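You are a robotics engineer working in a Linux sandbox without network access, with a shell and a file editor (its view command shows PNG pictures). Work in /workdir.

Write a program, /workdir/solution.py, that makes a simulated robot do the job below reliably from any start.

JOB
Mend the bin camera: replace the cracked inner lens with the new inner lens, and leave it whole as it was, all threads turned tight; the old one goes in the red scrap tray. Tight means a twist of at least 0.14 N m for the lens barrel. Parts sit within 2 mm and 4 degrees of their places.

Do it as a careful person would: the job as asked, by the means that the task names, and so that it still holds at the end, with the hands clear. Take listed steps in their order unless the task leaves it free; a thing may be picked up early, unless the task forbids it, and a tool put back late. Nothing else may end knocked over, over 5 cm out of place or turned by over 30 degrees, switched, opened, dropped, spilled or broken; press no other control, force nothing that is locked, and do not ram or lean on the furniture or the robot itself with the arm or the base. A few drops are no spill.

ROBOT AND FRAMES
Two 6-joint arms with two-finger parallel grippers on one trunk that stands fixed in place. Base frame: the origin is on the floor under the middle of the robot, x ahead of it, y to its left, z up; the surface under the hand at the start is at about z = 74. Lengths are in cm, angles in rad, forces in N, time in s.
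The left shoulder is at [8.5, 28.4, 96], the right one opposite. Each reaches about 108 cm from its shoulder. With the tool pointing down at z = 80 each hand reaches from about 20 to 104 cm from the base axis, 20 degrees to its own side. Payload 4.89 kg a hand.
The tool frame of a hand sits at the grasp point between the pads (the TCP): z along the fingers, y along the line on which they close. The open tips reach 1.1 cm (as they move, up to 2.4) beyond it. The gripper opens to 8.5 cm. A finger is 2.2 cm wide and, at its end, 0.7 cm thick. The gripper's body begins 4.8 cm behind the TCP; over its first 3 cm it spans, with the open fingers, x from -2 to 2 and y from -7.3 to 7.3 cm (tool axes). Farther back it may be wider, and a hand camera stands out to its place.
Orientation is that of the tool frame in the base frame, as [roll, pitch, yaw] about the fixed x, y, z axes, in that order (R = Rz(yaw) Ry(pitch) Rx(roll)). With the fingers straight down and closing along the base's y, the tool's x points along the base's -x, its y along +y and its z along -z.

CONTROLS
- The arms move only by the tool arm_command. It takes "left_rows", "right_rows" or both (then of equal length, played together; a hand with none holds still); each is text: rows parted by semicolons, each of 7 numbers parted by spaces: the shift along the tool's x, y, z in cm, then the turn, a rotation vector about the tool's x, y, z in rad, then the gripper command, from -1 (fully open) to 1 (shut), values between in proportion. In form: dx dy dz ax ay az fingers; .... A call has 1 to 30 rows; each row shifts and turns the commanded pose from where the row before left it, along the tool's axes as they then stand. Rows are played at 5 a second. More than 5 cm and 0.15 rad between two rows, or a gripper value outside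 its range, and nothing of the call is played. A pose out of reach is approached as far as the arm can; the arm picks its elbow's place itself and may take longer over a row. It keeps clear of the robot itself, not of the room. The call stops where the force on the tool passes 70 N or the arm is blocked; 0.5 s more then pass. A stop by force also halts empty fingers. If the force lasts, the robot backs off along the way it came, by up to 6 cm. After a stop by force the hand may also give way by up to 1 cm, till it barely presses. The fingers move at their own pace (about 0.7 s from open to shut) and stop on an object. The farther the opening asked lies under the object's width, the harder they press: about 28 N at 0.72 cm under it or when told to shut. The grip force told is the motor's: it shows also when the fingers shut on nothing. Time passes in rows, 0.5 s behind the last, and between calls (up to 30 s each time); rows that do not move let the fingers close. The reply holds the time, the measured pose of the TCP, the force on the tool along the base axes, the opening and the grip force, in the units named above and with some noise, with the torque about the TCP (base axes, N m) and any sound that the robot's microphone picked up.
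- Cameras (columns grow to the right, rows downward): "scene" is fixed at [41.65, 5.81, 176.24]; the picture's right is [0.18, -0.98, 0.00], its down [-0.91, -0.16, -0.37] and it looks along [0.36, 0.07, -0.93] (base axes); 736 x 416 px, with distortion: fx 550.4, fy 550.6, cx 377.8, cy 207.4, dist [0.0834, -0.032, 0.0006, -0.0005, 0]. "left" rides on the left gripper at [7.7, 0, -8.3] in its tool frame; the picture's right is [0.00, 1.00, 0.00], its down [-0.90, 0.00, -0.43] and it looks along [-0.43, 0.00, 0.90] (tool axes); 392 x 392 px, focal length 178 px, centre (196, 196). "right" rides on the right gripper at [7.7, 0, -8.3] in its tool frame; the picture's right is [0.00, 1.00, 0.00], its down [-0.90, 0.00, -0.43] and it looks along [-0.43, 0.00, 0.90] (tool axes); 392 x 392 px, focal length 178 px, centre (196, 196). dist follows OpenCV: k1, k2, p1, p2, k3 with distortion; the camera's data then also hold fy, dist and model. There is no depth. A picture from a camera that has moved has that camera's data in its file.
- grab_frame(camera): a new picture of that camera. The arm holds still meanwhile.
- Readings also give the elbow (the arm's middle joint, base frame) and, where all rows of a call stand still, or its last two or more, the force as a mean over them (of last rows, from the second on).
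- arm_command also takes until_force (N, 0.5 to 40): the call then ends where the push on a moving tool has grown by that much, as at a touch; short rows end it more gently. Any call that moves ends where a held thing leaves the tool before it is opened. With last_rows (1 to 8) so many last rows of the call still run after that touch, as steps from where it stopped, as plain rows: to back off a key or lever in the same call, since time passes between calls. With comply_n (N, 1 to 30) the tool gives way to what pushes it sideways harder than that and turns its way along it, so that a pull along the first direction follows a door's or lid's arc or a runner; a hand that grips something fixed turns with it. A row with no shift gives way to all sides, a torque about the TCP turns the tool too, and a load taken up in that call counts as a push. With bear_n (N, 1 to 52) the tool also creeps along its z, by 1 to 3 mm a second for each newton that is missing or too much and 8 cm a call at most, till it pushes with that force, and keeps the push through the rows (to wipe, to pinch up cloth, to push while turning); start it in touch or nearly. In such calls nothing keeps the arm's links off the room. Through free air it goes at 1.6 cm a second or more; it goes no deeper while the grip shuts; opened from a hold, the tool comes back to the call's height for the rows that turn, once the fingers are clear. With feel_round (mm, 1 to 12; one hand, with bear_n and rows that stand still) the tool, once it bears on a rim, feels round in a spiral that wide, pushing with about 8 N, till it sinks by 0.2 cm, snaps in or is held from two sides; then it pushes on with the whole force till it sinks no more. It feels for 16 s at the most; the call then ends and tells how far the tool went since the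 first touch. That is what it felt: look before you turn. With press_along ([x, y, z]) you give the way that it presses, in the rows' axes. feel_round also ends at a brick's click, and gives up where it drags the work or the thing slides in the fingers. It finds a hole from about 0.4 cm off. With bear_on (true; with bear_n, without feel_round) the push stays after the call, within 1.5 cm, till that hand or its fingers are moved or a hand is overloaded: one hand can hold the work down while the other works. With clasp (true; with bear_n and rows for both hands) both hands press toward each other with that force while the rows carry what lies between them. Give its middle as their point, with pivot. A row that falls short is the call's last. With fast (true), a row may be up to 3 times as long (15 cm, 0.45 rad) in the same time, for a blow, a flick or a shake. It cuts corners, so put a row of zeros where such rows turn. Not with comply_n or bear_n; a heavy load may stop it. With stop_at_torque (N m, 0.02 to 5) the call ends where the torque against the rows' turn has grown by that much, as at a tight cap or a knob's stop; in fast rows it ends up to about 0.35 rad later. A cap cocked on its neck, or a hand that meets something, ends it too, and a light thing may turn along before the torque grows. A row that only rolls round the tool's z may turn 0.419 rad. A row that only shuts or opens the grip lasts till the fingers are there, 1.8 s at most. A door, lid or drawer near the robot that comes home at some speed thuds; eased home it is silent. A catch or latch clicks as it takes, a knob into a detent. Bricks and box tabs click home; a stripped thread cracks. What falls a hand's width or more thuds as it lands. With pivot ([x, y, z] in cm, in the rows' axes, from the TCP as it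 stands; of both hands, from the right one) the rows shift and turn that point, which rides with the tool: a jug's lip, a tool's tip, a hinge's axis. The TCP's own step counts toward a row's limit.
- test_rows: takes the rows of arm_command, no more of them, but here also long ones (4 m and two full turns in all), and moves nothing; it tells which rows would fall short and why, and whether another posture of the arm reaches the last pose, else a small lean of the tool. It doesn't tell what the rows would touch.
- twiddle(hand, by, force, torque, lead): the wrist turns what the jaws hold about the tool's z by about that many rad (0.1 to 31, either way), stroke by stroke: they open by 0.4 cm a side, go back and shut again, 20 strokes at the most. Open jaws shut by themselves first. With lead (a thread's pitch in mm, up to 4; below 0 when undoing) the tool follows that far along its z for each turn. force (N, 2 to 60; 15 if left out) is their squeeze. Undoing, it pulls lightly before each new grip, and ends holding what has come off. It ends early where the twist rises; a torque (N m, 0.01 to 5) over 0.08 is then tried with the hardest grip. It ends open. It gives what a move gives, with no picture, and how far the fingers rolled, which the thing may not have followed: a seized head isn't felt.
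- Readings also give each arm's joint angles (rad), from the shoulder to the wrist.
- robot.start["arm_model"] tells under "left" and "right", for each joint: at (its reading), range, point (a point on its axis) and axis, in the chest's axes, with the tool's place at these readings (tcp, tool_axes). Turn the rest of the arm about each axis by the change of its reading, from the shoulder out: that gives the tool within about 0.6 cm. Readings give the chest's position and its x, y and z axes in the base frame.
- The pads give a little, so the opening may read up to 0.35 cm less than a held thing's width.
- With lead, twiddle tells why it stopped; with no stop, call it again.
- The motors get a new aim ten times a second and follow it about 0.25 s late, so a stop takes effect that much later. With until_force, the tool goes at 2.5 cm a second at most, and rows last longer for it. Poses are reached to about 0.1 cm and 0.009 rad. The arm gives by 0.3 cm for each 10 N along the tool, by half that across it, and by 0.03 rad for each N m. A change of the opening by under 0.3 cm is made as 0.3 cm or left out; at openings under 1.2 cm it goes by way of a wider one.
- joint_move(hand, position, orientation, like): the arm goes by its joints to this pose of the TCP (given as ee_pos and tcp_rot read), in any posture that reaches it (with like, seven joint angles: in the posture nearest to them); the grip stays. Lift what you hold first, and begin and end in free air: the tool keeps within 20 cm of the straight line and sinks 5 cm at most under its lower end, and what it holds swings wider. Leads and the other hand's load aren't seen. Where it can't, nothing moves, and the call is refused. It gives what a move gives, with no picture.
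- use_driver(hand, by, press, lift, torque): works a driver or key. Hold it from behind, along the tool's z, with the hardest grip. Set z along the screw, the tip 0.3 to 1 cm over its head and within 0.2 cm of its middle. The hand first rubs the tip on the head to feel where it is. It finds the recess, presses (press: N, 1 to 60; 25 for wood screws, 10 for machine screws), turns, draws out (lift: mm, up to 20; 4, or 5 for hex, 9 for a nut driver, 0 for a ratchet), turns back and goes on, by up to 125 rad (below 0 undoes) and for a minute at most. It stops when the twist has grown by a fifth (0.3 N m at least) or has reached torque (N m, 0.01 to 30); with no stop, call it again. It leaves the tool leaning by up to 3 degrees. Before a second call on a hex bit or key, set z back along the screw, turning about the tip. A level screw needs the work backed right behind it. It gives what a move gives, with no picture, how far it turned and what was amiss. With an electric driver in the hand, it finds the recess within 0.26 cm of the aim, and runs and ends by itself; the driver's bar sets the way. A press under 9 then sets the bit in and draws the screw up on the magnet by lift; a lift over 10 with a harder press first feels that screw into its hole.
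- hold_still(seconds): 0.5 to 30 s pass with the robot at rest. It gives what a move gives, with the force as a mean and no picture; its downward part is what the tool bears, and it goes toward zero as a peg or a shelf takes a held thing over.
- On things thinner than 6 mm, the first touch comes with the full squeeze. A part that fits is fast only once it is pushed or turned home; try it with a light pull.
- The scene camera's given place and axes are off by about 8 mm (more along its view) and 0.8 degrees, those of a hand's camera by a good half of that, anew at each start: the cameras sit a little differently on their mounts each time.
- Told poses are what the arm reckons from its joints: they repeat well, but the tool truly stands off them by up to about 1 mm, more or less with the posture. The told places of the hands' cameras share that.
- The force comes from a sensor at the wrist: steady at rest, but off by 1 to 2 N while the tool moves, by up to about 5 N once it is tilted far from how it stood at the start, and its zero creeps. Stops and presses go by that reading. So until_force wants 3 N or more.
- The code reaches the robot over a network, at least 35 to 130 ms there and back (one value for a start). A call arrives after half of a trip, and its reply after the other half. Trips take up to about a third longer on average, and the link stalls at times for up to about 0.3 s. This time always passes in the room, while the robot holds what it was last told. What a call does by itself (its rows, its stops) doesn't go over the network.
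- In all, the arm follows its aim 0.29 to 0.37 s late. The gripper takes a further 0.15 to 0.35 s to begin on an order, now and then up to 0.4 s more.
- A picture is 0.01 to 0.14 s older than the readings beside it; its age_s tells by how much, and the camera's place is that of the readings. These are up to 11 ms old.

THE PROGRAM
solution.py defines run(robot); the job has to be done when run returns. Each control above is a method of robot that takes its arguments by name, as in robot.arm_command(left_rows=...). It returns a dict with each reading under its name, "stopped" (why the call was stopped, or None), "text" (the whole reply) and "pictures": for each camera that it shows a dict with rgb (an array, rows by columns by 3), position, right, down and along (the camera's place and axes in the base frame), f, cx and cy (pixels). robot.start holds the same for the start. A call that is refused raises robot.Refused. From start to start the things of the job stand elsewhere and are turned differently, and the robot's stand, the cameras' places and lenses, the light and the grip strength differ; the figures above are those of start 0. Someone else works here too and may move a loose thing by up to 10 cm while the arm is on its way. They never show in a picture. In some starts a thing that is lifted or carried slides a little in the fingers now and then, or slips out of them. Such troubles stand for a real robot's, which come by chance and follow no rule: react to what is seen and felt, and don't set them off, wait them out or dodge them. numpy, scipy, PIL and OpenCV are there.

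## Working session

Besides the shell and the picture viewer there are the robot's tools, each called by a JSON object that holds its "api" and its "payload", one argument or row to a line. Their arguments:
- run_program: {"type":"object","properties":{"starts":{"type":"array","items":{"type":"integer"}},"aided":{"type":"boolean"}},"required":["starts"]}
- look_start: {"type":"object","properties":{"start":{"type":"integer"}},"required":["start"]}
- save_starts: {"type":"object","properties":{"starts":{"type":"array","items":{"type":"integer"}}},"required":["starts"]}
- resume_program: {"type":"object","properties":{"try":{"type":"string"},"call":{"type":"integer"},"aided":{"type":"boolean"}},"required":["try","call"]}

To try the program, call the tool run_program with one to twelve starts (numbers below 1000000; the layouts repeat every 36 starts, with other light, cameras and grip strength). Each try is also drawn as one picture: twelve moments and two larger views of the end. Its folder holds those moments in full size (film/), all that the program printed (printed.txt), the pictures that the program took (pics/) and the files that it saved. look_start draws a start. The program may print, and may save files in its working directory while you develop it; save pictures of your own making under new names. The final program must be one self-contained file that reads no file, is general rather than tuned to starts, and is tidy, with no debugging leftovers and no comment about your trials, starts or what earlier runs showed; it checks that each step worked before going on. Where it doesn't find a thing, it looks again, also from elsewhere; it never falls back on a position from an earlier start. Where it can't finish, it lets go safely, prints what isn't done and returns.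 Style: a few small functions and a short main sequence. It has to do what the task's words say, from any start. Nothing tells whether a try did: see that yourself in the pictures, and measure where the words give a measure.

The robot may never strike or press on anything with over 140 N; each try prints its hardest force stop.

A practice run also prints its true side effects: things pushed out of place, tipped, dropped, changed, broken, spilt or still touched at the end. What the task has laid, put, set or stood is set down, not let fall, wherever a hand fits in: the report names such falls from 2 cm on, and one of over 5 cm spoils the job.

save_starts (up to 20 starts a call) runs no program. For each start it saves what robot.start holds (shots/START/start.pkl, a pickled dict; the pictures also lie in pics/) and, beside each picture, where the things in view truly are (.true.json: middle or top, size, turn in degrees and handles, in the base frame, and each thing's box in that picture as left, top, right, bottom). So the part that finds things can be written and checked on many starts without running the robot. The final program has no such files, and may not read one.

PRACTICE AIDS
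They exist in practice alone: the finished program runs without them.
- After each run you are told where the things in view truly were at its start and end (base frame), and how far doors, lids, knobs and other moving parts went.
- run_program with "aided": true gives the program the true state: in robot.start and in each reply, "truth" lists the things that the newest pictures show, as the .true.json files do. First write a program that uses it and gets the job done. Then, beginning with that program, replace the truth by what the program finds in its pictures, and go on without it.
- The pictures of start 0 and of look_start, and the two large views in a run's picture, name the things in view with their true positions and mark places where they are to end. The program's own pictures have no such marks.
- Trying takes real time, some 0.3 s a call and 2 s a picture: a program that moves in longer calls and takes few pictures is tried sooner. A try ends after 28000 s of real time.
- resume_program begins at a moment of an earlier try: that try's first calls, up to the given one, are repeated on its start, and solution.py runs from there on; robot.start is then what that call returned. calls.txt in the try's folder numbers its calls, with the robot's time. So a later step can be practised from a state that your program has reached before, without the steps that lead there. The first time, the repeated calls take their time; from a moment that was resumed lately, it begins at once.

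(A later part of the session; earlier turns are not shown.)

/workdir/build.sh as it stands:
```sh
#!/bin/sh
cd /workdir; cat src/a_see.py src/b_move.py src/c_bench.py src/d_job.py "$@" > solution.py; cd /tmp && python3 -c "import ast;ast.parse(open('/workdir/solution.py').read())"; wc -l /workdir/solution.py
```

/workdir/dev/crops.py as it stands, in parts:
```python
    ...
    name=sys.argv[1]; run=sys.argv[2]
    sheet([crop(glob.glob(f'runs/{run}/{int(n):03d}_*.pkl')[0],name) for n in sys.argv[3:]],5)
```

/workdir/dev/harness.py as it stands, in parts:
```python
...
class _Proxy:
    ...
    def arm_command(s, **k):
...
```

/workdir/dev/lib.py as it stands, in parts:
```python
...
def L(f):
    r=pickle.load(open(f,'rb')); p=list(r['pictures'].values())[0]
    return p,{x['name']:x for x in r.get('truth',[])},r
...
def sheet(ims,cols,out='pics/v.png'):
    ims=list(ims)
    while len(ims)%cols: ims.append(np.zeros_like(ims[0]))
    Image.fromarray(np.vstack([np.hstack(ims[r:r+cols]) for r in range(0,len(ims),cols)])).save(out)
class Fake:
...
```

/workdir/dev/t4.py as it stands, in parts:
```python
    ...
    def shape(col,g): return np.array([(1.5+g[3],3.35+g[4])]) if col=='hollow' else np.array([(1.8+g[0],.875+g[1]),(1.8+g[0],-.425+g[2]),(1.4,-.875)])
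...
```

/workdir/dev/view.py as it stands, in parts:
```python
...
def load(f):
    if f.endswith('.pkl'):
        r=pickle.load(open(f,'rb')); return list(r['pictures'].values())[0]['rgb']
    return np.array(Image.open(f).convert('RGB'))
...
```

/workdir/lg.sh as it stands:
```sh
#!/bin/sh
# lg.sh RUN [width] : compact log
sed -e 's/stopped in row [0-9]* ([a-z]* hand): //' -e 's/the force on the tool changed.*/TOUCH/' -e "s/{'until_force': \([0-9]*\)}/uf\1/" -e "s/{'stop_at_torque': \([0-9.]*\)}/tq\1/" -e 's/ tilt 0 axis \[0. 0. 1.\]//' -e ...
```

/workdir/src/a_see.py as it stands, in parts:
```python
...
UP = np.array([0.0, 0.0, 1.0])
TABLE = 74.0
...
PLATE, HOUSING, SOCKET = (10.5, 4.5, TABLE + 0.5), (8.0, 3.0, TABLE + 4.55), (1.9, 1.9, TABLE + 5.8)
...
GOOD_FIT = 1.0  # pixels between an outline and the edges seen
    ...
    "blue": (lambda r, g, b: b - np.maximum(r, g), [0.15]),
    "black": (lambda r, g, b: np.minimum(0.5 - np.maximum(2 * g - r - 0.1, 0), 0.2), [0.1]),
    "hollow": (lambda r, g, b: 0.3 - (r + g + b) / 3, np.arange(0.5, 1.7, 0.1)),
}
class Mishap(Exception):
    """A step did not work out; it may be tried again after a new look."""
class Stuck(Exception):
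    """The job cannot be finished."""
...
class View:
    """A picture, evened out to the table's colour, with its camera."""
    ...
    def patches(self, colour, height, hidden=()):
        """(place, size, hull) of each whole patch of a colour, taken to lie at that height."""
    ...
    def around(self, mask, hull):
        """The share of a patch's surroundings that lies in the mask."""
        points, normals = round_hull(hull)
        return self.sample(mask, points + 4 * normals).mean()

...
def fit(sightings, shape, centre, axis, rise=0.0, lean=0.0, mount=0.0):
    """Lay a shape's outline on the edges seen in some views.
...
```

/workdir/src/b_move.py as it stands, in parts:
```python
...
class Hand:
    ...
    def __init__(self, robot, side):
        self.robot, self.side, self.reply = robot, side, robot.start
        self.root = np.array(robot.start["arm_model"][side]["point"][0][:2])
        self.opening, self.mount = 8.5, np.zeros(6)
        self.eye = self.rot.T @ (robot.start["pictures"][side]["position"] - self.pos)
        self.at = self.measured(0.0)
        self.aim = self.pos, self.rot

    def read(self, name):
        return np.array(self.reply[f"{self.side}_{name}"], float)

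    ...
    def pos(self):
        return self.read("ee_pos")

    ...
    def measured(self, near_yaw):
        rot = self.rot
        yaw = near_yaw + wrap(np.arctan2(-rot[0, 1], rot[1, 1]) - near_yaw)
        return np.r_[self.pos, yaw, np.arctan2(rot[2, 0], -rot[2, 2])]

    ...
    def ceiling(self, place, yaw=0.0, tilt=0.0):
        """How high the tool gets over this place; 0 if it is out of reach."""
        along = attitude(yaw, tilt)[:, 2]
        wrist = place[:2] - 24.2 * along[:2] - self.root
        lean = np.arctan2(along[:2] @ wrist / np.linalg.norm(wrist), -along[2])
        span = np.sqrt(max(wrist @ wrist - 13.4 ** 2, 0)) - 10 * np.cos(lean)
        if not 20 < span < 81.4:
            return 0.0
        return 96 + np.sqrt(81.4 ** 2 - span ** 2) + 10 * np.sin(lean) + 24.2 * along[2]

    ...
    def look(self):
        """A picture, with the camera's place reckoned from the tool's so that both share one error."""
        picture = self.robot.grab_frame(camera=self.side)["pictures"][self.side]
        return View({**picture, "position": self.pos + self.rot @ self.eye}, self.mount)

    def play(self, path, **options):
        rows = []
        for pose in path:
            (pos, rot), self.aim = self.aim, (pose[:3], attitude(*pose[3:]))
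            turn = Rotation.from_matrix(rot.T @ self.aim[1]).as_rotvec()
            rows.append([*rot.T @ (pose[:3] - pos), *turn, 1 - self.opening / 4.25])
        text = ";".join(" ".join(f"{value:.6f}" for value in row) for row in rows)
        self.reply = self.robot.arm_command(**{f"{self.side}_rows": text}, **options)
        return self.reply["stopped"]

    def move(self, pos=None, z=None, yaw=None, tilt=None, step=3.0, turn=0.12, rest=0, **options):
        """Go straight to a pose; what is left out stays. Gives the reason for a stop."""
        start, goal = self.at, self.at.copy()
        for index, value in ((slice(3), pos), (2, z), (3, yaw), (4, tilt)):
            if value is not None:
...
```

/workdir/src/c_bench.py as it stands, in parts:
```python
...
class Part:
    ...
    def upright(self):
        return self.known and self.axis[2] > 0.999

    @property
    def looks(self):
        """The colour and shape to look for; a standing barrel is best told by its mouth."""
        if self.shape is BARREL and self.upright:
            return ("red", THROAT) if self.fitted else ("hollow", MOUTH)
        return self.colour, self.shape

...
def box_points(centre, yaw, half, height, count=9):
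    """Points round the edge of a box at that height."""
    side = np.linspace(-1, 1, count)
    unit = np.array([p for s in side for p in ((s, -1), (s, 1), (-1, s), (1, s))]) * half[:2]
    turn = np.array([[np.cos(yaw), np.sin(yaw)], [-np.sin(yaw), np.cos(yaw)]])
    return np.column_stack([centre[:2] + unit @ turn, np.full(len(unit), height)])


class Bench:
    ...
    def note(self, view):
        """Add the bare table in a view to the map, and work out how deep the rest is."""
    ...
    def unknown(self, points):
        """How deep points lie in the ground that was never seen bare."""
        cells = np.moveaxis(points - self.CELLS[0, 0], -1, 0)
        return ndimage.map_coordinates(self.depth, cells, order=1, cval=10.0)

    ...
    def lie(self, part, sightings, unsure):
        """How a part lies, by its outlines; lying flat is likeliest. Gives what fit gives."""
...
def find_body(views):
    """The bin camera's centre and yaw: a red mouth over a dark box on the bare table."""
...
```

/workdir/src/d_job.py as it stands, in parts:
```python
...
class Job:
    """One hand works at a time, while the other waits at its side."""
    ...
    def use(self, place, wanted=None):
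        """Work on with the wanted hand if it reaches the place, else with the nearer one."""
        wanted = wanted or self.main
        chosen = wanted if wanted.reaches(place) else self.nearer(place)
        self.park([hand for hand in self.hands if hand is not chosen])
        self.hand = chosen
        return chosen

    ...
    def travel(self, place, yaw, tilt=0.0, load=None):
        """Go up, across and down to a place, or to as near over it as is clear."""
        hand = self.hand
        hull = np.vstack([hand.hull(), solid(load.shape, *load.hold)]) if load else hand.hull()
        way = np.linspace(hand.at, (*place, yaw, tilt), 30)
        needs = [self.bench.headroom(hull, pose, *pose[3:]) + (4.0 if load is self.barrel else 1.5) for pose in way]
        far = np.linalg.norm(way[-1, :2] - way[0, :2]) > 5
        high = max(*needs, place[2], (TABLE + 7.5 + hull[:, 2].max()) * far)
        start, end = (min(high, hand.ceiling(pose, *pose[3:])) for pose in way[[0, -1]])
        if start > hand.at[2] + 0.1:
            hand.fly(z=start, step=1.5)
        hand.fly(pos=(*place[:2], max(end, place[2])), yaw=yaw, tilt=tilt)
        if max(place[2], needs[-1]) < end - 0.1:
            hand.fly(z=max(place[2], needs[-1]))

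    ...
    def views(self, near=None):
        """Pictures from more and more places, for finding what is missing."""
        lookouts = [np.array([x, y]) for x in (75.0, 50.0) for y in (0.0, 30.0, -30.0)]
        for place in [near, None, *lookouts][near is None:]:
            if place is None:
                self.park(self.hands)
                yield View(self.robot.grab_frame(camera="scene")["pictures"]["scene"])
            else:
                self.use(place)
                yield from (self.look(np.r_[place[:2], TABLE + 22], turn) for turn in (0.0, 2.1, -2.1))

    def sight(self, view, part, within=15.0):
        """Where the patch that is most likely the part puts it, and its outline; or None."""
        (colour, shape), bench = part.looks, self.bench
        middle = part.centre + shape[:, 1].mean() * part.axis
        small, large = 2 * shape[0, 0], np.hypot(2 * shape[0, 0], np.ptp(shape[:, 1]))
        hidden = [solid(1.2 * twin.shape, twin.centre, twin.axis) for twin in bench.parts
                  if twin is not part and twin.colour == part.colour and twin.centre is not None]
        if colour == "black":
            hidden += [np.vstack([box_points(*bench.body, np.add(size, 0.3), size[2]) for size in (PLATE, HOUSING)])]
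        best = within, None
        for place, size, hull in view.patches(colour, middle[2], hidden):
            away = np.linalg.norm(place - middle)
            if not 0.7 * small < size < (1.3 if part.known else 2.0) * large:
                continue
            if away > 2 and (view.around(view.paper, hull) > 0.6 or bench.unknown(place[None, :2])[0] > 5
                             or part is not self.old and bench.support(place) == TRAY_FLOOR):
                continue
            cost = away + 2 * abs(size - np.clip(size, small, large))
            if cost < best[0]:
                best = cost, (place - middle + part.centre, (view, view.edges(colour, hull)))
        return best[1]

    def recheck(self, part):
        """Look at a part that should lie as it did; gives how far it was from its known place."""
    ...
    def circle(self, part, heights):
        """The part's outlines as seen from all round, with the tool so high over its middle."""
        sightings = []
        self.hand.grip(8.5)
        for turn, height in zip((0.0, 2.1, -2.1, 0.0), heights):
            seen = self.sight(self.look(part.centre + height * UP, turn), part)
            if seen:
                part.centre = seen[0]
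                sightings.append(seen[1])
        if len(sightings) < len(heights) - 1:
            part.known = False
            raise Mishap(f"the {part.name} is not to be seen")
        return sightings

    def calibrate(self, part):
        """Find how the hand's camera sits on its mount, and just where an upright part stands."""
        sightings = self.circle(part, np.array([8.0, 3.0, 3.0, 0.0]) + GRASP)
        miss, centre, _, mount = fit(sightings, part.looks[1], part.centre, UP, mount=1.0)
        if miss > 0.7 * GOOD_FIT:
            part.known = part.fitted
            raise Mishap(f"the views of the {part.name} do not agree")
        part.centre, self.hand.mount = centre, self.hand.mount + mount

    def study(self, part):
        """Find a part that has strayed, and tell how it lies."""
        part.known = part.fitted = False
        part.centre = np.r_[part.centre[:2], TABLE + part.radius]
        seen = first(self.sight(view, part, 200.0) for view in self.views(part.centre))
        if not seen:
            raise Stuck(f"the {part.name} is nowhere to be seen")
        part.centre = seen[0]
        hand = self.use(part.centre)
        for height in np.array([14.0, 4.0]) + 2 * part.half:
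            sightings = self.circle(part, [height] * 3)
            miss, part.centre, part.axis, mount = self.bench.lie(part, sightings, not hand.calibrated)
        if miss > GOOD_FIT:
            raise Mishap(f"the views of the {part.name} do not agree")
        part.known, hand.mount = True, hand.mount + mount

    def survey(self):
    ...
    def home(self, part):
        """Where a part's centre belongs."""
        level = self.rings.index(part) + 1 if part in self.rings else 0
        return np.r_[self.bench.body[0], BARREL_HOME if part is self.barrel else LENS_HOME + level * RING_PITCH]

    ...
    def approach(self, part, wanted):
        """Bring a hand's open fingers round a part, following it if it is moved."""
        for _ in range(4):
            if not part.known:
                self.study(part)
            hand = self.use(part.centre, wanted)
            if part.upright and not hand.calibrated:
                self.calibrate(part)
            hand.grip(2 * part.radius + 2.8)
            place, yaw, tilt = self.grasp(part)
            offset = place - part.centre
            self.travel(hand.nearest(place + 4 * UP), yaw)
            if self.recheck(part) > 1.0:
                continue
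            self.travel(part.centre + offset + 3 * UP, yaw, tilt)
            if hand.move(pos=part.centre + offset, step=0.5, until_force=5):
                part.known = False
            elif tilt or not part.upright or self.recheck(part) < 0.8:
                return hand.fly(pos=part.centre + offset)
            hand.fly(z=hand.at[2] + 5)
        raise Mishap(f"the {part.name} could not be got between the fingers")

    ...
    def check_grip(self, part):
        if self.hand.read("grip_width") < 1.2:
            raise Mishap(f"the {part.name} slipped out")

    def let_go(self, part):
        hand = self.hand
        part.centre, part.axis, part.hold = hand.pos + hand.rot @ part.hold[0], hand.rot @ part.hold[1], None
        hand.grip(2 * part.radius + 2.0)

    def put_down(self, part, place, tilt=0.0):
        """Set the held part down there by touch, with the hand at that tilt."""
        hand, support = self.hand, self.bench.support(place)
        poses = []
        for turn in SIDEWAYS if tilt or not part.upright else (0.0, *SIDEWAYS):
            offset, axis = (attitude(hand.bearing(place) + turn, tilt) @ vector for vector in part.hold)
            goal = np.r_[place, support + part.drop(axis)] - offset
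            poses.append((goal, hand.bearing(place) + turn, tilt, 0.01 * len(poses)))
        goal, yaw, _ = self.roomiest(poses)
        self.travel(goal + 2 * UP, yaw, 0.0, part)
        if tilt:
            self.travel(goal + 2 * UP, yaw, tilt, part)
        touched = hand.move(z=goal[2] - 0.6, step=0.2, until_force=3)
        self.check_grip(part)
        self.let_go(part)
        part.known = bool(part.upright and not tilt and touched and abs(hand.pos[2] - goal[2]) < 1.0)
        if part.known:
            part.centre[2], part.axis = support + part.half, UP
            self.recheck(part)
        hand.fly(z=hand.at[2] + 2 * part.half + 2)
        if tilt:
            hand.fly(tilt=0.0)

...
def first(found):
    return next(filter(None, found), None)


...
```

```bash
cd /workdir && ./lg.sh 019_start9 200 | sed -n '50,62p;110,150p'; echo; ./lg.sh 019_start11 200 | sed -n '99,112p'; python3 - <<'E'
import pickle,numpy as np
s=pickle.load(open('/workdir/shots/0/start.pkl','rb'))
print(s['arm_model']['left'])
E
```

```text
 125 265.9 close_on l outer lens
 127 267.8 see#26 outer lens away 0.06 miss 0.22 err [-0.09 -0.01 0. ] true [87.5 4.9 82.8]
 127 267.8 put_down l outer lens [75. -5.]
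 128 269.5 DROP outer lens row 2 of 15 tilt 0.52
 129 271.0 > l  [86.35, 4.34, 86.77] F [0.3, -0.1, 0.5] Mz -0.01 w 3.56 ['left hand out of reach, approached as far as the arm can: row 4 (row 4: joint 3 at its end (1 is at the shoulder); short by 0.
 129 271.0 !! Mishap dev drop
 129 271.0 free_hand l
 130 272.2 put_down l outer lens [75. -5.] 0.0
 131 274.6 > l  [80.4, -0.47, 86.98] F [0.1, -0.3, 0.9] Mz 0.0 w 0.0 the held thing left the tool;  
 131 274.6 !! Mishap the held thing left the tool; the commanded pose is now the measured one
 131 274.6 free_hand l
 135 280.7 take_stock l
 135 280.7 study l outer lens
 241 484.8 close_on l new lens
 243 486.6 see#56 new lens away 0.03 miss 0.18 err [-0.04 0. -0.03] true [85.1 27.7 74.9] tilt 1 axis [0. 0. 1.]
 243 486.6 lower_on l new lens [87.48 5. 80.2 ] -0.43
 244 488.8 DROP new lens row 5 of 9 tilt 0.52
 245 491.3 > l  [86.34, 16.29, 84.43] F [0.3, 0.4, 0.2] Mz -0.01 w 0.0 the held thing left the tool;  ['left hand out of reach, approached as far as the arm can: row 8 (row 8: joint 3 at its end (1 is
 245 491.3 !! Mishap dev drop
 245 491.3 free_hand l
 249 497.0 > l  [86.47, 16.27, 85.31] F [0.0, -0.5, 0.0] Mz -0.04 w 6.52 ['left hand out of reach, approached as far as the arm can: row 2 (row 2: joint 3 at its end (1 is at the shoulder); short by 1
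 249 497.0 take_stock l
 249 497.0 study l new lens
 250 498.2 > l  [86.68, 16.17, 87.39] F [0.4, -0.1, 0.1] Mz -0.04 w 6.52 ['left hand out of reach, approached as far as the arm can: row 2 (row 2: joint 3 at its end (1 is at the shoulder); short by 0
 254 503.3 > l  [90.02, 24.81, 88.18] F [0.8, -0.8, 0.3] Mz -0.02 w 8.52 ['left hand out of reach, approached as far as the arm can: row 5 (row 5: joint 3 at its end (1 is at the shoulder); short by 0
 256 504.4 > l  [90.41, 25.31, 88.56] F [0.1, -0.3, 0.2] Mz -0.01 w 8.52 ['left hand out of reach, approached as far as the arm can: row 1 (row 1: joint 3 at its end (1 is at the shoulder); short by 1
 258 505.6 > l  [90.44, 24.58, 88.98] F [0.1, 0.1, -0.1] Mz -0.02 w 8.52 ['left hand out of reach, approached as far as the arm can: row 1 (row 1: joint 3 at its end (1 is at the shoulder); short by 1
 264 521.0 > l  [87.48, 31.02, 80.82] F [0.1, -1.1, 0.5] Mz -0.03 w 8.52 ['left hand out of reach, approached as far as the arm can: row 19 (row 19: joint 6 at its end (1 is at the shoulder); short by
 268 530.1 = #63 miss 0.15 err [0.02 0.07 -0.03] true [98.6 34.4 74.9] 
 268 530.1 build l
 268 530.1 take_off_barrel l
 268 530.1 seat l new lens
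 268 530.1 approach l new lens left
 269 532.0 grasp [98.46 34.43 76.8 ] yaw-b -2.80 tilt 0.15
 272 535.5 see#64 new lens away 0.03 miss 0.04 err [0.05 0.07 -0.03] true [98.6 34.4 74.9]
 274 540.1 > l uf5 [92.74, 37.92, 76.81] F [0.3, -0.5, 0.5] Mz 0.03 w 6.4 
 275 541.3 close_on l new lens
 276 543.1 !! Mishap the fingers missed the new lens
 276 543.1 free_hand l
 278 546.5 take_stock l
 278 546.5 study l new lens
 280 550.3 > l  [97.59, 38.41, 94.96] F [0.5, -0.6, -0.4] Mz 0.02 w 6.56 ['left hand out of reach, approached as far as the arm can: row 1 (row 1: joint 3 at its end (1 is at the shoulder); short by 1
 287 564.3 > l  [93.15, 39.76, 91.52] F [0.5, 0.1, 0.6] Mz 0.01 w 8.52 ['left hand out of reach, approached as far as the arm can: row 28 (row 28: joint 6 at its end (1 is at the shoulder); short by 0
 288 565.3 > l  [93.12, 39.77, 91.55] F [0.3, -0.3, 0.5] Mz 0.0 w 8.52 ['left hand out of reach, approached as far as the arm can: row 1 (row 1: joint 6 at its end (1 is at the shoulder); short by 0.1
 297 585.7 = #71 miss 0.16 err [-0.05 -0.03 -0.03] true [98.8 34.2 74.9] 
 297 585.7 build l
 297 585.7 take_off_barrel l
 297 585.7 seat l new lens
 297 585.7 approach l new lens left
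 298 587.5 grasp [98.59 34.13 76.8 ] yaw-b -2.80 tilt 0.15
 300 590.4 > l  [97.69, 34.2, 80.76] F [0.5, -0.5, 0.1] Mz 0.01 w 6.44 ['left hand out of reach, approached as far as the arm can: row 3 (row 3: joint 3, 6 at its end (1 is at the shoulder); short by 
 301 590.4 see#72 new lens away 0.04 miss 0.03 err [-0.05 0.01 -0.03] true [98.8 34.2 74.9]
 303 594.3 > l uf5 [98.62, 34.15, 76.84] F [0.2, -0.8, 0.8] Mz 0.04 w 6.44 
 304 595.5 close_on l new lens

 231 467.0 see#52 cracked lens away 0.07 miss 0.07 err [0.01 -0.04 -0.03] true [68.9 16.1 74.9] tilt 1 axis [0. 0. 1.]
 232 469.8 DROP cracked lens row 10 of 18 tilt 0.91
 233 473.4 > r  [80.19, -8.41, 87.95] F [0.7, -0.2, 0.7] Mz -0.01 w 3.6 ['right hand out of reach, approached as far as the arm can: row 14 (row 14: joint 3 at its end (1 is at the shoulder); short by
 233 473.4 !! Mishap dev drop
 233 473.4 free_hand r
 234 474.5 put_down r cracked lens [68. 18.] 0.0
 235 477.2 > r  [71.85, 6.49, 83.95] F [0.6, -0.3, 0.7] Mz -0.01 w 3.6 ['right hand out of reach, approached as far as the arm can: row 8 (row 8: joint 3 at its end (1 is at the shoulder); short by 3.
 237 481.4 > r uf3 [68.91, 8.94, 78.0] F [1.3, -0.3, 1.6] Mz -0.03 w 3.6 TOUCH
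 241 486.8 > r  [69.64, 12.57, 84.89] F [0.9, -0.9, 0.5] Mz -0.04 w 6.57 ['right hand out of reach, approached as far as the arm can: row 3 (row 3: joint 3 at its end (1 is at the shoulder); short by 
 241 486.8 take_stock r
 241 486.8 study r cracked lens
 242 487.8 > r  [69.08, 13.88, 85.69] F [0.7, 0.1, 0.8] Mz -0.02 w 6.57 ['right hand out of reach, approached as far as the arm can: row 1 (row 1: joint 3 at its end (1 is at the shoulder); short by 1
 243 488.8 > r  [68.8, 14.79, 86.27] F [0.6, -0.1, 1.2] Mz -0.01 w 6.57 ['right hand out of reach, approached as far as the arm can: row 1 (row 1: joint 3 at its end (1 is at the shoulder); short by 1
 244 492.0 > l  [60.3, 22.17, 100.08] F [0.3, 0.4, 0.5] Mz -0.01 w 8.53 ['left hand out of reach, approached as far as the arm can: row 12 (row 12: the arm would meet the other arm; short by 1.7 cm an
{'at': [-0.18256, 0.29531, 0.0, 1.41092, 1.70606, 1.5708, -0.18239], 'range': [[-2.96706, 2.96706], [-1.65806, 1.95477], [0.0, 0.0], [0.03491, 2.86234], [-1.15192, 4.76475], [-2.96706, 2.96706], [-3.05433, 3.05433]], 'point': [[6.0, 42.0, 0.0], [8.51, 28.43, 0.0], [8.51, 28.43, 0.0], [18.29, 43.56, 40.66], [56.49, 50.61, 35.37], [58.79, 38.12, 35.37], [68.62, 39.93, 25.37]], 'axis': [[0.0, 0.0, -1.0], [-0.1815, 0.9834, 0.0], [0.0, 0.0, 0.0], [-0.1815, 0.9834, 0.0], [0.1815, -0.9834, 0.0], [0.9834, 0.1815, -0.0001], [0.0001, 0.0001, 1.0]], 'slides': [False, False, False, False, False, False, False], 'tcp': [68.62, 39.93, 11.16], 'tool_axes': [[-1.0, -0.0002, 0.0001], [-0.0002, 1.0, -0.0001], [-0.0001, -0.0001, -1.0]]}
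```

```bash
cd /workdir && ./lg.sh 019_start12 170 | sed -n '1,200p' | grep -n -E "DROP|!!|study|= #" | head -20; ls runs/019_start12 | head -60
```

```text
3:  15 30.4 = #5 miss 0.29 err [0. 0.04 0. ] true [82.5 5. 82. ] [-0.121, -0.035, -0.023, -0.001, -0.006, -0.003]
20:  56 123.2 DROP lens barrel row 7 of 22 tilt 0.52
22:  57 128.3 !! Mishap dev drop
25:  61 135.0 study l lens barrel
26:  72 157.1 !! Mishap the lens barrel is not to be seen
29:  74 159.6 study l lens barrel
30:  85 182.1 !! Mishap the lens barrel is not to be seen
33:  87 184.6 study l lens barrel
34:  98 207.2 !! Mishap the lens barrel is not to be seen
37: 100 209.6 study l lens barrel
38: 111 232.6 !! Mishap the lens barrel is not to be seen
41: 113 235.1 study l lens barrel
42: 124 257.9 !! Mishap the lens barrel is not to be seen
45: 126 260.4 study l lens barrel
46: 137 283.1 !! Mishap the lens barrel is not to be seen
49: 139 285.6 study l lens barrel
50: 150 308.2 !! Mishap the lens barrel is not to be seen
53: 152 310.6 study l lens barrel
54: 163 333.4 !! Mishap the lens barrel is not to be seen
57: 165 335.8 study l lens barrel
001_survey.pkl
002_calibrate-lens.pkl
003_calibrate-lens.pkl
004_calibrate-lens.pkl
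005_calibrate-lens.pkl
006_unscrew.pkl
007_study-lens.pkl
008_study-lens.pkl
009_study-lens.pkl
010_study-lens.pkl
011_study-lens.pkl
012_study-lens.pkl
013_study-lens.pkl
014_study-lens.pkl
015_study-lens.pkl
016_study-lens.pkl
017_study-lens.pkl
018_study-lens.pkl
019_study-lens.pkl
020_study-lens.pkl
021_study-lens.pkl
022_study-lens.pkl
023_study-lens.pkl
024_study-lens.pkl
025_study-lens.pkl
026_study-lens.pkl
027_study-lens.pkl
028_study-lens.pkl
029_study-lens.pkl
030_study-lens.pkl
031_study-lens.pkl
032_study-lens.pkl
033_study-lens.pkl
034_study-lens.pkl
035_study-lens.pkl
036_study-lens.pkl
037_study-lens.pkl
038_study-lens.pkl
039_study-lens.pkl
040_study-lens.pkl
041_study-lens.pkl
042_study-lens.pkl
calls.txt
film
film.png
log.txt
pics
printed.txt
solution.py
```

```bash
cd /workdir && cat > dev/full.py <<'E'
import sys; sys.path.insert(0,'dev')
from lib import *
run=sys.argv[1]; ims=[]
for n in sys.argv[2:]:
    f=glob.glob(f'runs/{run}/{int(n):03d}_*.pkl')[0]; p,t,r=L(f)
    im=(255*(p['rgb']/255.)**0.8).astype('u1'); im=cv2.resize(im,(392,392)) if im.shape[0]!=392 else im.copy()
    cv2.putText(im,f.split('/')[-1][:-4],(3,14),0,0.5,(255,255,0),1); ims.append(im)
sheet(ims,4)
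E
python3 dev/full.py 019_start12 7 8 9 10 11 12 13 14
```

```text
(no output)
```

View /workdir/pics/v.png

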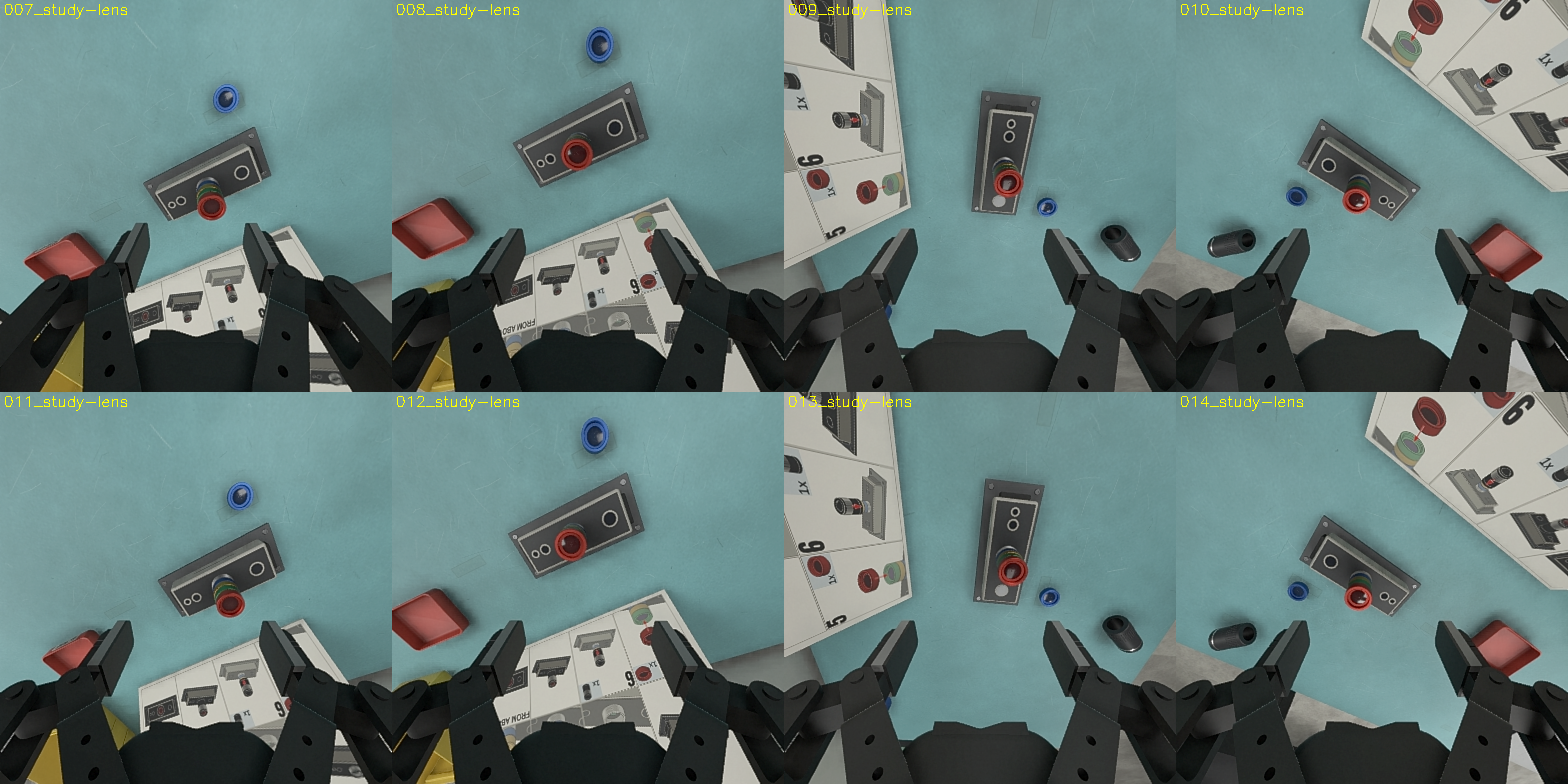

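```bash
cd /workdir && cat > dev/mkjob.py <<'E'
import sys; sys.path.insert(0,'dev')
from lib import *
def pic(run,n):
    p,t,r=L(glob.glob(f'runs/{run}/{int(n):03d}_*.pkl')[0]); 
    s=r['state']; side=r['side']
    return View(p,r['mount']),t,r
def mkjob(run,upto=6):
    st=int(run.split('start')[1]); job=Job(Fake(st%36)); b=job.bench
    views=[View(job.robot.start['pictures'][c]) for c in ('left','right','scene')]
    v,t,r=pic(run,1)
    b.body=find_body([v]) or find_body(views); b.tray=first(map(find_tray,[v]+views))
    for p in (job.old,*job.rings,job.barrel): p.centre,p.fitted=job.home(p),True
    for x in views+[pic(run,n)[0] for n in range(1,upto+1)]: b.note(x)
    return job
E
python3 - <<'E'
import sys; sys.path.insert(0,'dev')
from mkjob import *
run='019_start12'; job=mkjob(run); b=job.bench; part=job.barrel
part.known=part.fitted=False; part.centre=np.array([78,8,76.3])
for n in (7,8,9,10):
    v,t,r=pic(run,n)
    hidden=[np.vstack([box_points(*b.body, np.add(size, 0.3), size[2]) for size in (PLATE, HOUSING)])]
    for pl,size,h in v.patches('black',76.3,hidden):
        if 3<size<17: print(n,pl,round(size,1),h.mean(0),'paper',v.around(v.paper,h).round(2),'table',v.around(v.table,h).round(2),'unk',b.unknown(pl[None,:2]))
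    s=job.sight(v,part,200); print(' ->',s and s[0])
E
```

```text
7 [110.36  -1.72  76.3 ] 4.5 [230.9 293. ] paper 1.0 table 0.0 unk [10.36]
7 [88.61  3.84 76.3 ] 5.3 [212.31 212.38] paper 0.01 table 0.61 unk [-11.39]
 -> [88.61  3.84 76.3 ]
8 [118.24  -8.73  76.3 ] 3.8 [199.58 298.33] paper 1.0 table 0.0 unk [16.37]
8 [108.53  -1.62  76.3 ] 4.0 [211.15 264.46] paper 1.0 table 0.0 unk [8.53]
8 [72.73 12.6  76.3 ] 4.3 [206.64  41.79] paper 0.0 table 0.09 unk [-27.31]
 -> [72.73 12.6  76.3 ]
9 [113.48  21.93  76.3 ] 4.1 [ 50.93 232.64] paper 1.0 table 0.0 unk [-4.93]
9 [55.12 19.13 76.3 ] 9.4 [334.21 240.58] paper 0.0 table 1.0 unk [-12.11]
9 [105.43  11.92  76.3 ] 5.0 [ 81.88 192.12] paper 0.92 table 0.0 unk [1.05]
9 [113.67   9.11  76.3 ] 6.5 [ 32.5  172.94] paper 1.0 table 0.0 unk [3.94]
9 [106.56   0.41  76.3 ] 4.2 [ 61.18 118.73] paper 1.0 table 0.0 unk [6.59]
 -> [55.12 19.13 76.3 ]
10 [56.   19.06 76.3 ] 10.1 [ 55.39 242.22] paper 0.0 table 1.0 unk [-12.98]
10 [77.06  3.12 76.3 ] 4.9 [174.94 206.38] paper 0.02 table 0.58 unk [-22.94]
10 [73.43 12.57 76.3 ] 3.3 [119.79 195.64] paper 0.0 table 0.85 unk [-26.62]
10 [105.91  -2.2   76.3 ] 4.5 [318.71  76.18] paper 1.0 table 0.0 unk [5.91]
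 -> [77.06  3.12 76.3 ]
```

```bash
cd /workdir && ./lg.sh 019_start13 190 | grep -E "DROP|!!|= #|see#.*barrel|grasp" | sed -n '14,60p'
```

```text
 224 445.3 grasp [72.44 4.98 82.25] yaw-b 0.00 tilt 0.00
 234 456.7 DROP cracked lens row 4 of 13 tilt 0.91
 235 459.3 !! Mishap dev drop
 236 460.4 DROP cracked lens row 9 of 14 tilt 0.52
 237 466.1 !! Mishap dev drop
 261 520.8 = #60 miss 0.11 err [-0.01 -0.06 -0.02] true [59.4 -1.4 75.7] tilt 59 axis [-0.21 0.8 0.56] 
 264 532.8 grasp [59.39 -1.46 77.38] yaw-b -1.96 tilt 0.00
 290 593.3 = #68 miss 0.08 err [0. -0.02 -0.03] true [59.4 -1.4 75.7] tilt 58 axis [-0.2 0.81 0.55] 
 293 605.2 grasp [59.4 -1.42 77.37] yaw-b -1.97 tilt 0.00
 313 649.1 grasp [64.36 32.06 76.92] yaw-b 0.00 tilt 0.00
 317 655.0 grasp [66.79 27.72 76.92] yaw-b 0.00 tilt 0.00
 320 658.2 grasp [67.72 25.71 76.92] yaw-b 0.00 tilt 0.00
 338 681.8 grasp [60.1 -4.02 76.92] yaw-b -1.40 tilt 0.00
 357 711.2 grasp [59.93 14.01 76.92] yaw-b -0.40 tilt 0.00
 376 737.4 grasp [59.99 4.96 76.92] yaw-b 0.00 tilt 0.00
 395 763.6 grasp [78.61 -6.34 77.09] yaw-b 0.52 tilt -0.15
 399 769.0 see#94 lens barrel away inf miss 0.26 err [0.04 -0.05 -0.29] true [78.7 -4.5 76.3] tilt 90 axis [0.02 -1. -0. ] UNKNOWN
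 424 818.2 = #101 miss 0.99 err [-0.01 -0. -0.14] true [78.7 -4.5 76.3] tilt 90 axis [0.01 -1. 0.01] 
 425 820.6 grasp [78.72 -6.3 77.28] yaw-b 0.42 tilt 0.00
 429 829.1 see#102 lens barrel away inf miss 0.99 err [-0.01 -0. -0.14] true [78.7 -4.5 76.3] tilt 90 axis [0.01 -1. 0.01] UNKNOWN
 454 877.6 = #109 miss 0.94 err [0.04 0.01 -0.11] true [78.7 -4.5 76.3] tilt 90 axis [-0. -1. 0.07] 
 455 879.9 grasp [78.74 -6.28 77.41] yaw-b 0.42 tilt 0.00
 459 888.6 see#110 lens barrel away inf miss 0.94 err [0.04 0.01 -0.11] true [78.7 -4.5 76.3] tilt 90 axis [-0. -1. 0.07] UNKNOWN
 484 937.1 = #117 miss 0.91 err [0.02 -0.01 -0.13] true [78.7 -4.5 76.3] tilt 90 axis [0.01 -1. 0.05] 
 485 939.4 grasp [78.73 -6.3 77.36] yaw-b 0.42 tilt 0.00
 489 947.9 see#118 lens barrel away inf miss 0.91 err [0.02 -0.01 -0.13] true [78.7 -4.5 76.3] tilt 90 axis [0.01 -1. 0.05] UNKNOWN
 489 947.9 !! Mishap the lens barrel could not be got between the fingers
 516 998.3 = #125 miss 0.92 err [0.02 -0.03 -0.14] true [78.7 -4.5 76.3] tilt 90 axis [0. -1. 0.06] 
 523 1015.9 grasp [78.73 -6.32 77.36] yaw-b 0.42 tilt 0.00
 526 1021.7 see#128 lens barrel away inf miss 0.11 err [0.02 -0.03 -0.14] true [78.7 -4.5 76.3] tilt 90 axis [0. -1. 0.06] UNKNOWN
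 551 1070.2 = #135 miss 0.96 err [0.01 0. -0.12] true [78.7 -4.5 76.3] tilt 90 axis [0.01 -1. 0.05] 
 552 1072.0 grasp [78.72 -6.29 77.36] yaw-b 0.42 tilt 0.00
 556 1080.4 see#136 lens barrel away inf miss 0.96 err [0.01 0. -0.12] true [78.7 -4.5 76.3] tilt 90 axis [0.01 -1. 0.05] UNKNOWN
 581 1129.4 = #143 miss 0.90 err [0.02 -0.02 -0.13] true [78.7 -4.5 76.3] tilt 90 axis [0.01 -1. 0.04] 
 582 1132.2 grasp [78.74 -6.32 77.34] yaw-b 0.42 tilt 0.00
 586 1140.5 see#144 lens barrel away 0.03 miss 0.71 err [-0.01 -0.04 -0.13] true [78.7 -4.5 76.3] tilt 90 axis [0.01 -1. 0.04]
 614 1193.2 = #151 miss 0.92 err [0.01 -0.02 -0.12] true [78.7 -4.5 76.3] tilt 90 axis [0.02 -1. 0.01] 
 615 1195.0 grasp [78.74 -6.32 77.3 ] yaw-b 0.42 tilt 0.00
 619 1203.2 see#152 lens barrel away inf miss 0.92 err [0.01 -0.02 -0.12] true [78.7 -4.5 76.3] tilt 90 axis [0.02 -1. 0.01] UNKNOWN
 619 1203.2 !! Mishap the lens barrel could not be got between the fingers
 646 1253.5 = #159 miss 0.97 err [0.06 -0.01 -0.14] true [78.7 -4.5 76.3] tilt 90 axis [-0. -1. 0.06] 
 653 1271.0 grasp [78.76 -6.31 77.37] yaw-b 0.42 tilt 0.00
 656 1276.8 see#162 lens barrel away inf miss 0.10 err [0.06 -0.01 -0.14] true [78.7 -4.5 76.3] tilt 90 axis [-0. -1. 0.06] UNKNOWN
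 681 1325.3 = #169 miss 0.86 err [-0. -0.01 -0.1 ] true [78.7 -4.5 76.3] tilt 90 axis [0.02 -1. 0.04] 
 682 1327.8 grasp [78.73 -6.31 77.37] yaw-b 0.42 tilt 0.00
 686 1336.5 see#170 lens barrel away inf miss 0.86 err [-0. -0.01 -0.1 ] true [78.7 -4.5 76.3] tilt 90 axis [0.02 -1. 0.04] UNKNOWN
 711 1385.5 = #177 miss 1.00 err [0.03 -0.01 -0.14] true [78.7 -4.5 76.3] tilt 90 axis [0.01 -1. 0. ] 
```

```bash
cd /workdir && python3 dev/full.py 019_start13 94 99 100 101 102 128 144 145
```

```text
(no output)
```

View /workdir/pics/v.png

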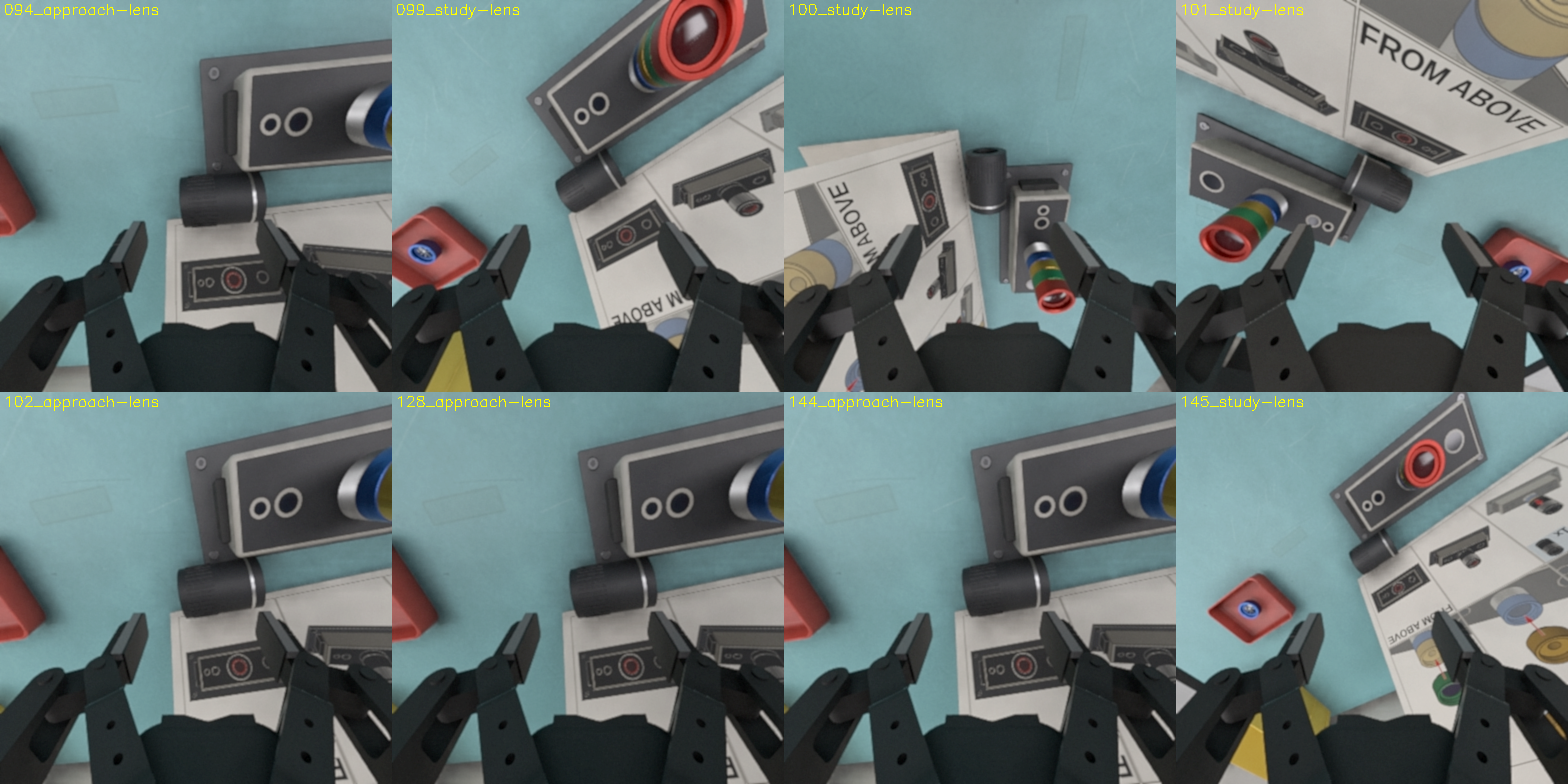

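```bash
cd /workdir && cp -r src src_v2 && python3 - <<'E'
import re
def sub(f,a,b,n=1):
    s=open(f).read(); assert s.count(a)>=1,(f,a); assert n!=1 or s.count(a)==1,(f,a,s.count(a)); open(f,'w').write(s.replace(a,b))
A,B,C,D='src/a_see.py','src/b_move.py','src/c_bench.py','src/d_job.py'
# black must not be a dark red or blue
sub(A,'''    "black": (lambda r, g, b: np.minimum(0.5 - np.maximum(2 * g - r - 0.1, 0), 0.2), [0.1]),
''','''    "black": (lambda r, g, b: np.minimum(0.6 - (2 * g - r), 0.2) - 3 * np.maximum(np.maximum(r, b) - g - 0.1, 0), [0.1]),
''')
# rows that fall short
sub(B,'''        self.opening, self.mount = 8.5, np.zeros(6)
''','''        self.opening, self.mount, self.length = 8.5, np.zeros(6), 81.4
''')
sub(B,'''        if not 20 < span < 81.4:
            return 0.0
        return 96 + np.sqrt(81.4 ** 2 - span ** 2)''','''        if not 20 < span < self.length:
            return 0.0
        return 96 + np.sqrt(self.length ** 2 - span ** 2)''')
sub(B,'''        self.reply = self.robot.arm_command(**{f"{self.side}_rows": text}, **options)
        return self.reply["stopped"]
''','''        self.reply = self.robot.arm_command(**{f"{self.side}_rows": text}, **options)
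        if "out of reach" in self.reply["text"]:
            self.at, self.aim = self.measured((path[0][3] + path[-1][3]) / 2), (self.pos, self.rot)
            self.length -= 0.5
            raise Mishap(f"the {self.side} arm fell short of a pose")
        return self.reply["stopped"]
''')
# upright only where it was seen to stand flat on a known top
sub(C,'''        return self.known and self.axis[2] > 0.999
''','''        """Whether it is known to stand flat on its foot; a part perched on another never is."""
        return self.known and np.array_equal(self.axis, UP)
''')
sub(D,'''        touched = hand.move(z=goal[2] - 0.6, step=0.2, until_force=3)
        self.check_grip(part)
        self.let_go(part)
        part.known = bool(part.upright and not tilt and touched and abs(hand.pos[2] - goal[2]) < 1.0)
        if part.known:
''','''        touched = hand.move(z=goal[2] - 0.6, step=0.2, until_force=3)
        self.check_grip(part)
        part.known = bool(part.upright and not tilt and touched and abs(hand.pos[2] - goal[2]) < 1.0)
        self.let_go(part)
        if part.known:
''')
sub(D,'''    def study(self, part):
        """Find a part that has strayed, and tell how it lies."""
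        part.known = part.fitted = False
        part.centre = np.r_[part.centre[:2], TABLE + part.radius]
        seen = first(self.sight(view, part, 200.0) for view in self.views(part.centre))
        if not seen:
            raise Stuck(f"the {part.name} is nowhere to be seen")
        part.centre = seen[0]
        hand = self.use(part.centre)
        for height in np.array([14.0, 4.0]) + 2 * part.half:
            sightings = self.circle(part, [height] * 3)
            miss, part.centre, part.axis, mount = self.bench.lie(part, sightings, not hand.calibrated)
        if miss > GOOD_FIT:
            raise Mishap(f"the views of the {part.name} do not agree")
        part.known, hand.mount = True, hand.mount + mount
''','''    def examine(self, part):
        """Look at a part from all round, from high up and then from near, to tell how it lies."""
        hand = self.use(part.centre)
        for height in np.array([14.0, 4.0]) + 2 * part.half:
            sightings = self.circle(part, [height] * 3)
            if not sightings:
                return
            miss, part.centre, part.axis, mount = self.bench.lie(part, sightings, not hand.calibrated)
        if miss < GOOD_FIT * (1.6 if part is self.barrel else 1):
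            part.known, hand.mount = True, hand.mount + mount

    def study(self, part):
        """Search for a part, beginning where it was last, till it is known how it lies."""
        part.known = part.fitted = False
        last = np.r_[part.centre[:2], TABLE + part.radius]
        for view in self.views(last):
            part.centre = last
            seen = self.sight(view, part, 200.0)
            if seen:
                part.centre = seen[0]
                self.examine(part)
            if part.known:
                return
        raise Stuck(f"the {part.name} is nowhere to be seen")
''')
sub(D,'''        if len(sightings) < len(heights) - 1:
            part.known = False
            raise Mishap(f"the {part.name} is not to be seen")
        return sightings
''','''        return sightings if len(sightings) >= len(heights) - 1 else []
''')
sub(D,'''        """The part's outlines as seen from all round, with the tool so high over its middle."""''',
'''        """The part's outlines from all round, with the tool so high over its middle; none if it hides."""''')
sub(D,'''        miss, centre, _, mount = fit(sightings, part.looks[1], part.centre, UP, mount=1.0)
        if miss > 0.7 * GOOD_FIT:
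            part.known = part.fitted
            raise Mishap(f"the views of the {part.name} do not agree")
        part.centre, self.hand.mount = centre, self.hand.mount + mount
''','''        if sightings:
            miss, centre, _, mount = fit(sightings, part.looks[1], part.centre, UP, mount=1.0)
            if miss < 0.7 * GOOD_FIT:
                part.centre, self.hand.mount = centre, self.hand.mount + mount
                return
        part.known = False
        raise Mishap(f"the {part.name} is not to be seen clearly")
''')
sub(D,'''            else:
                self.use(place)
                yield from (self.look(np.r_[place[:2], TABLE + 22], turn) for turn in (0.0, 2.1, -2.1))
''','''                continue
            for turn in (0.0, 2.1, -2.1):
                self.use(place)
                yield self.look(np.r_[place[:2], TABLE + 22], turn)
''')
sub(D,'''            if not part.known:
                self.study(part)
            hand = self.use(part.centre, wanted)
''','''            if not part.upright:
                self.study(part)
            hand = self.use(part.centre, wanted)
''')
sub(D,'''            if self.recheck(part) > 1.0:
                continue
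            self.travel(part.centre + offset + 3 * UP, yaw, tilt)
''','''            if part.upright and self.recheck(part) > 1.0:
                continue
            self.travel(part.centre + offset + 3 * UP, yaw, tilt)
''')
sub(D,'''(4.0 if load is self.barrel else 1.5)''','''(2.0 if load else 1.5)''')
E
grep -n "def persist" -A16 src/d_job.py | head -3; python3 - <<'E'
import sys; sys.path.insert(0,'/workdir/dev'); import os; os.chdir('/workdir')
from mkjob import *
run='019_start12'; job=mkjob(run); b=job.bench; part=job.barrel
part.known=part.fitted=False; part.centre=np.array([78,8,76.3])
for n in (7,8,9,10):
    v,t,r=pic(run,n); s=job.sight(v,part,200); print(' ->',s and s[0])
E
```

```text
475:    def persist(self, step):
476-        """Do a step; after a mishap, set things straight and try it again."""
477-        trouble = None
 -> None
 -> [ 84.67 -21.61  76.3 ]
 -> [55.12 19.13 76.3 ]
 -> [56.   19.06 76.3 ]
```

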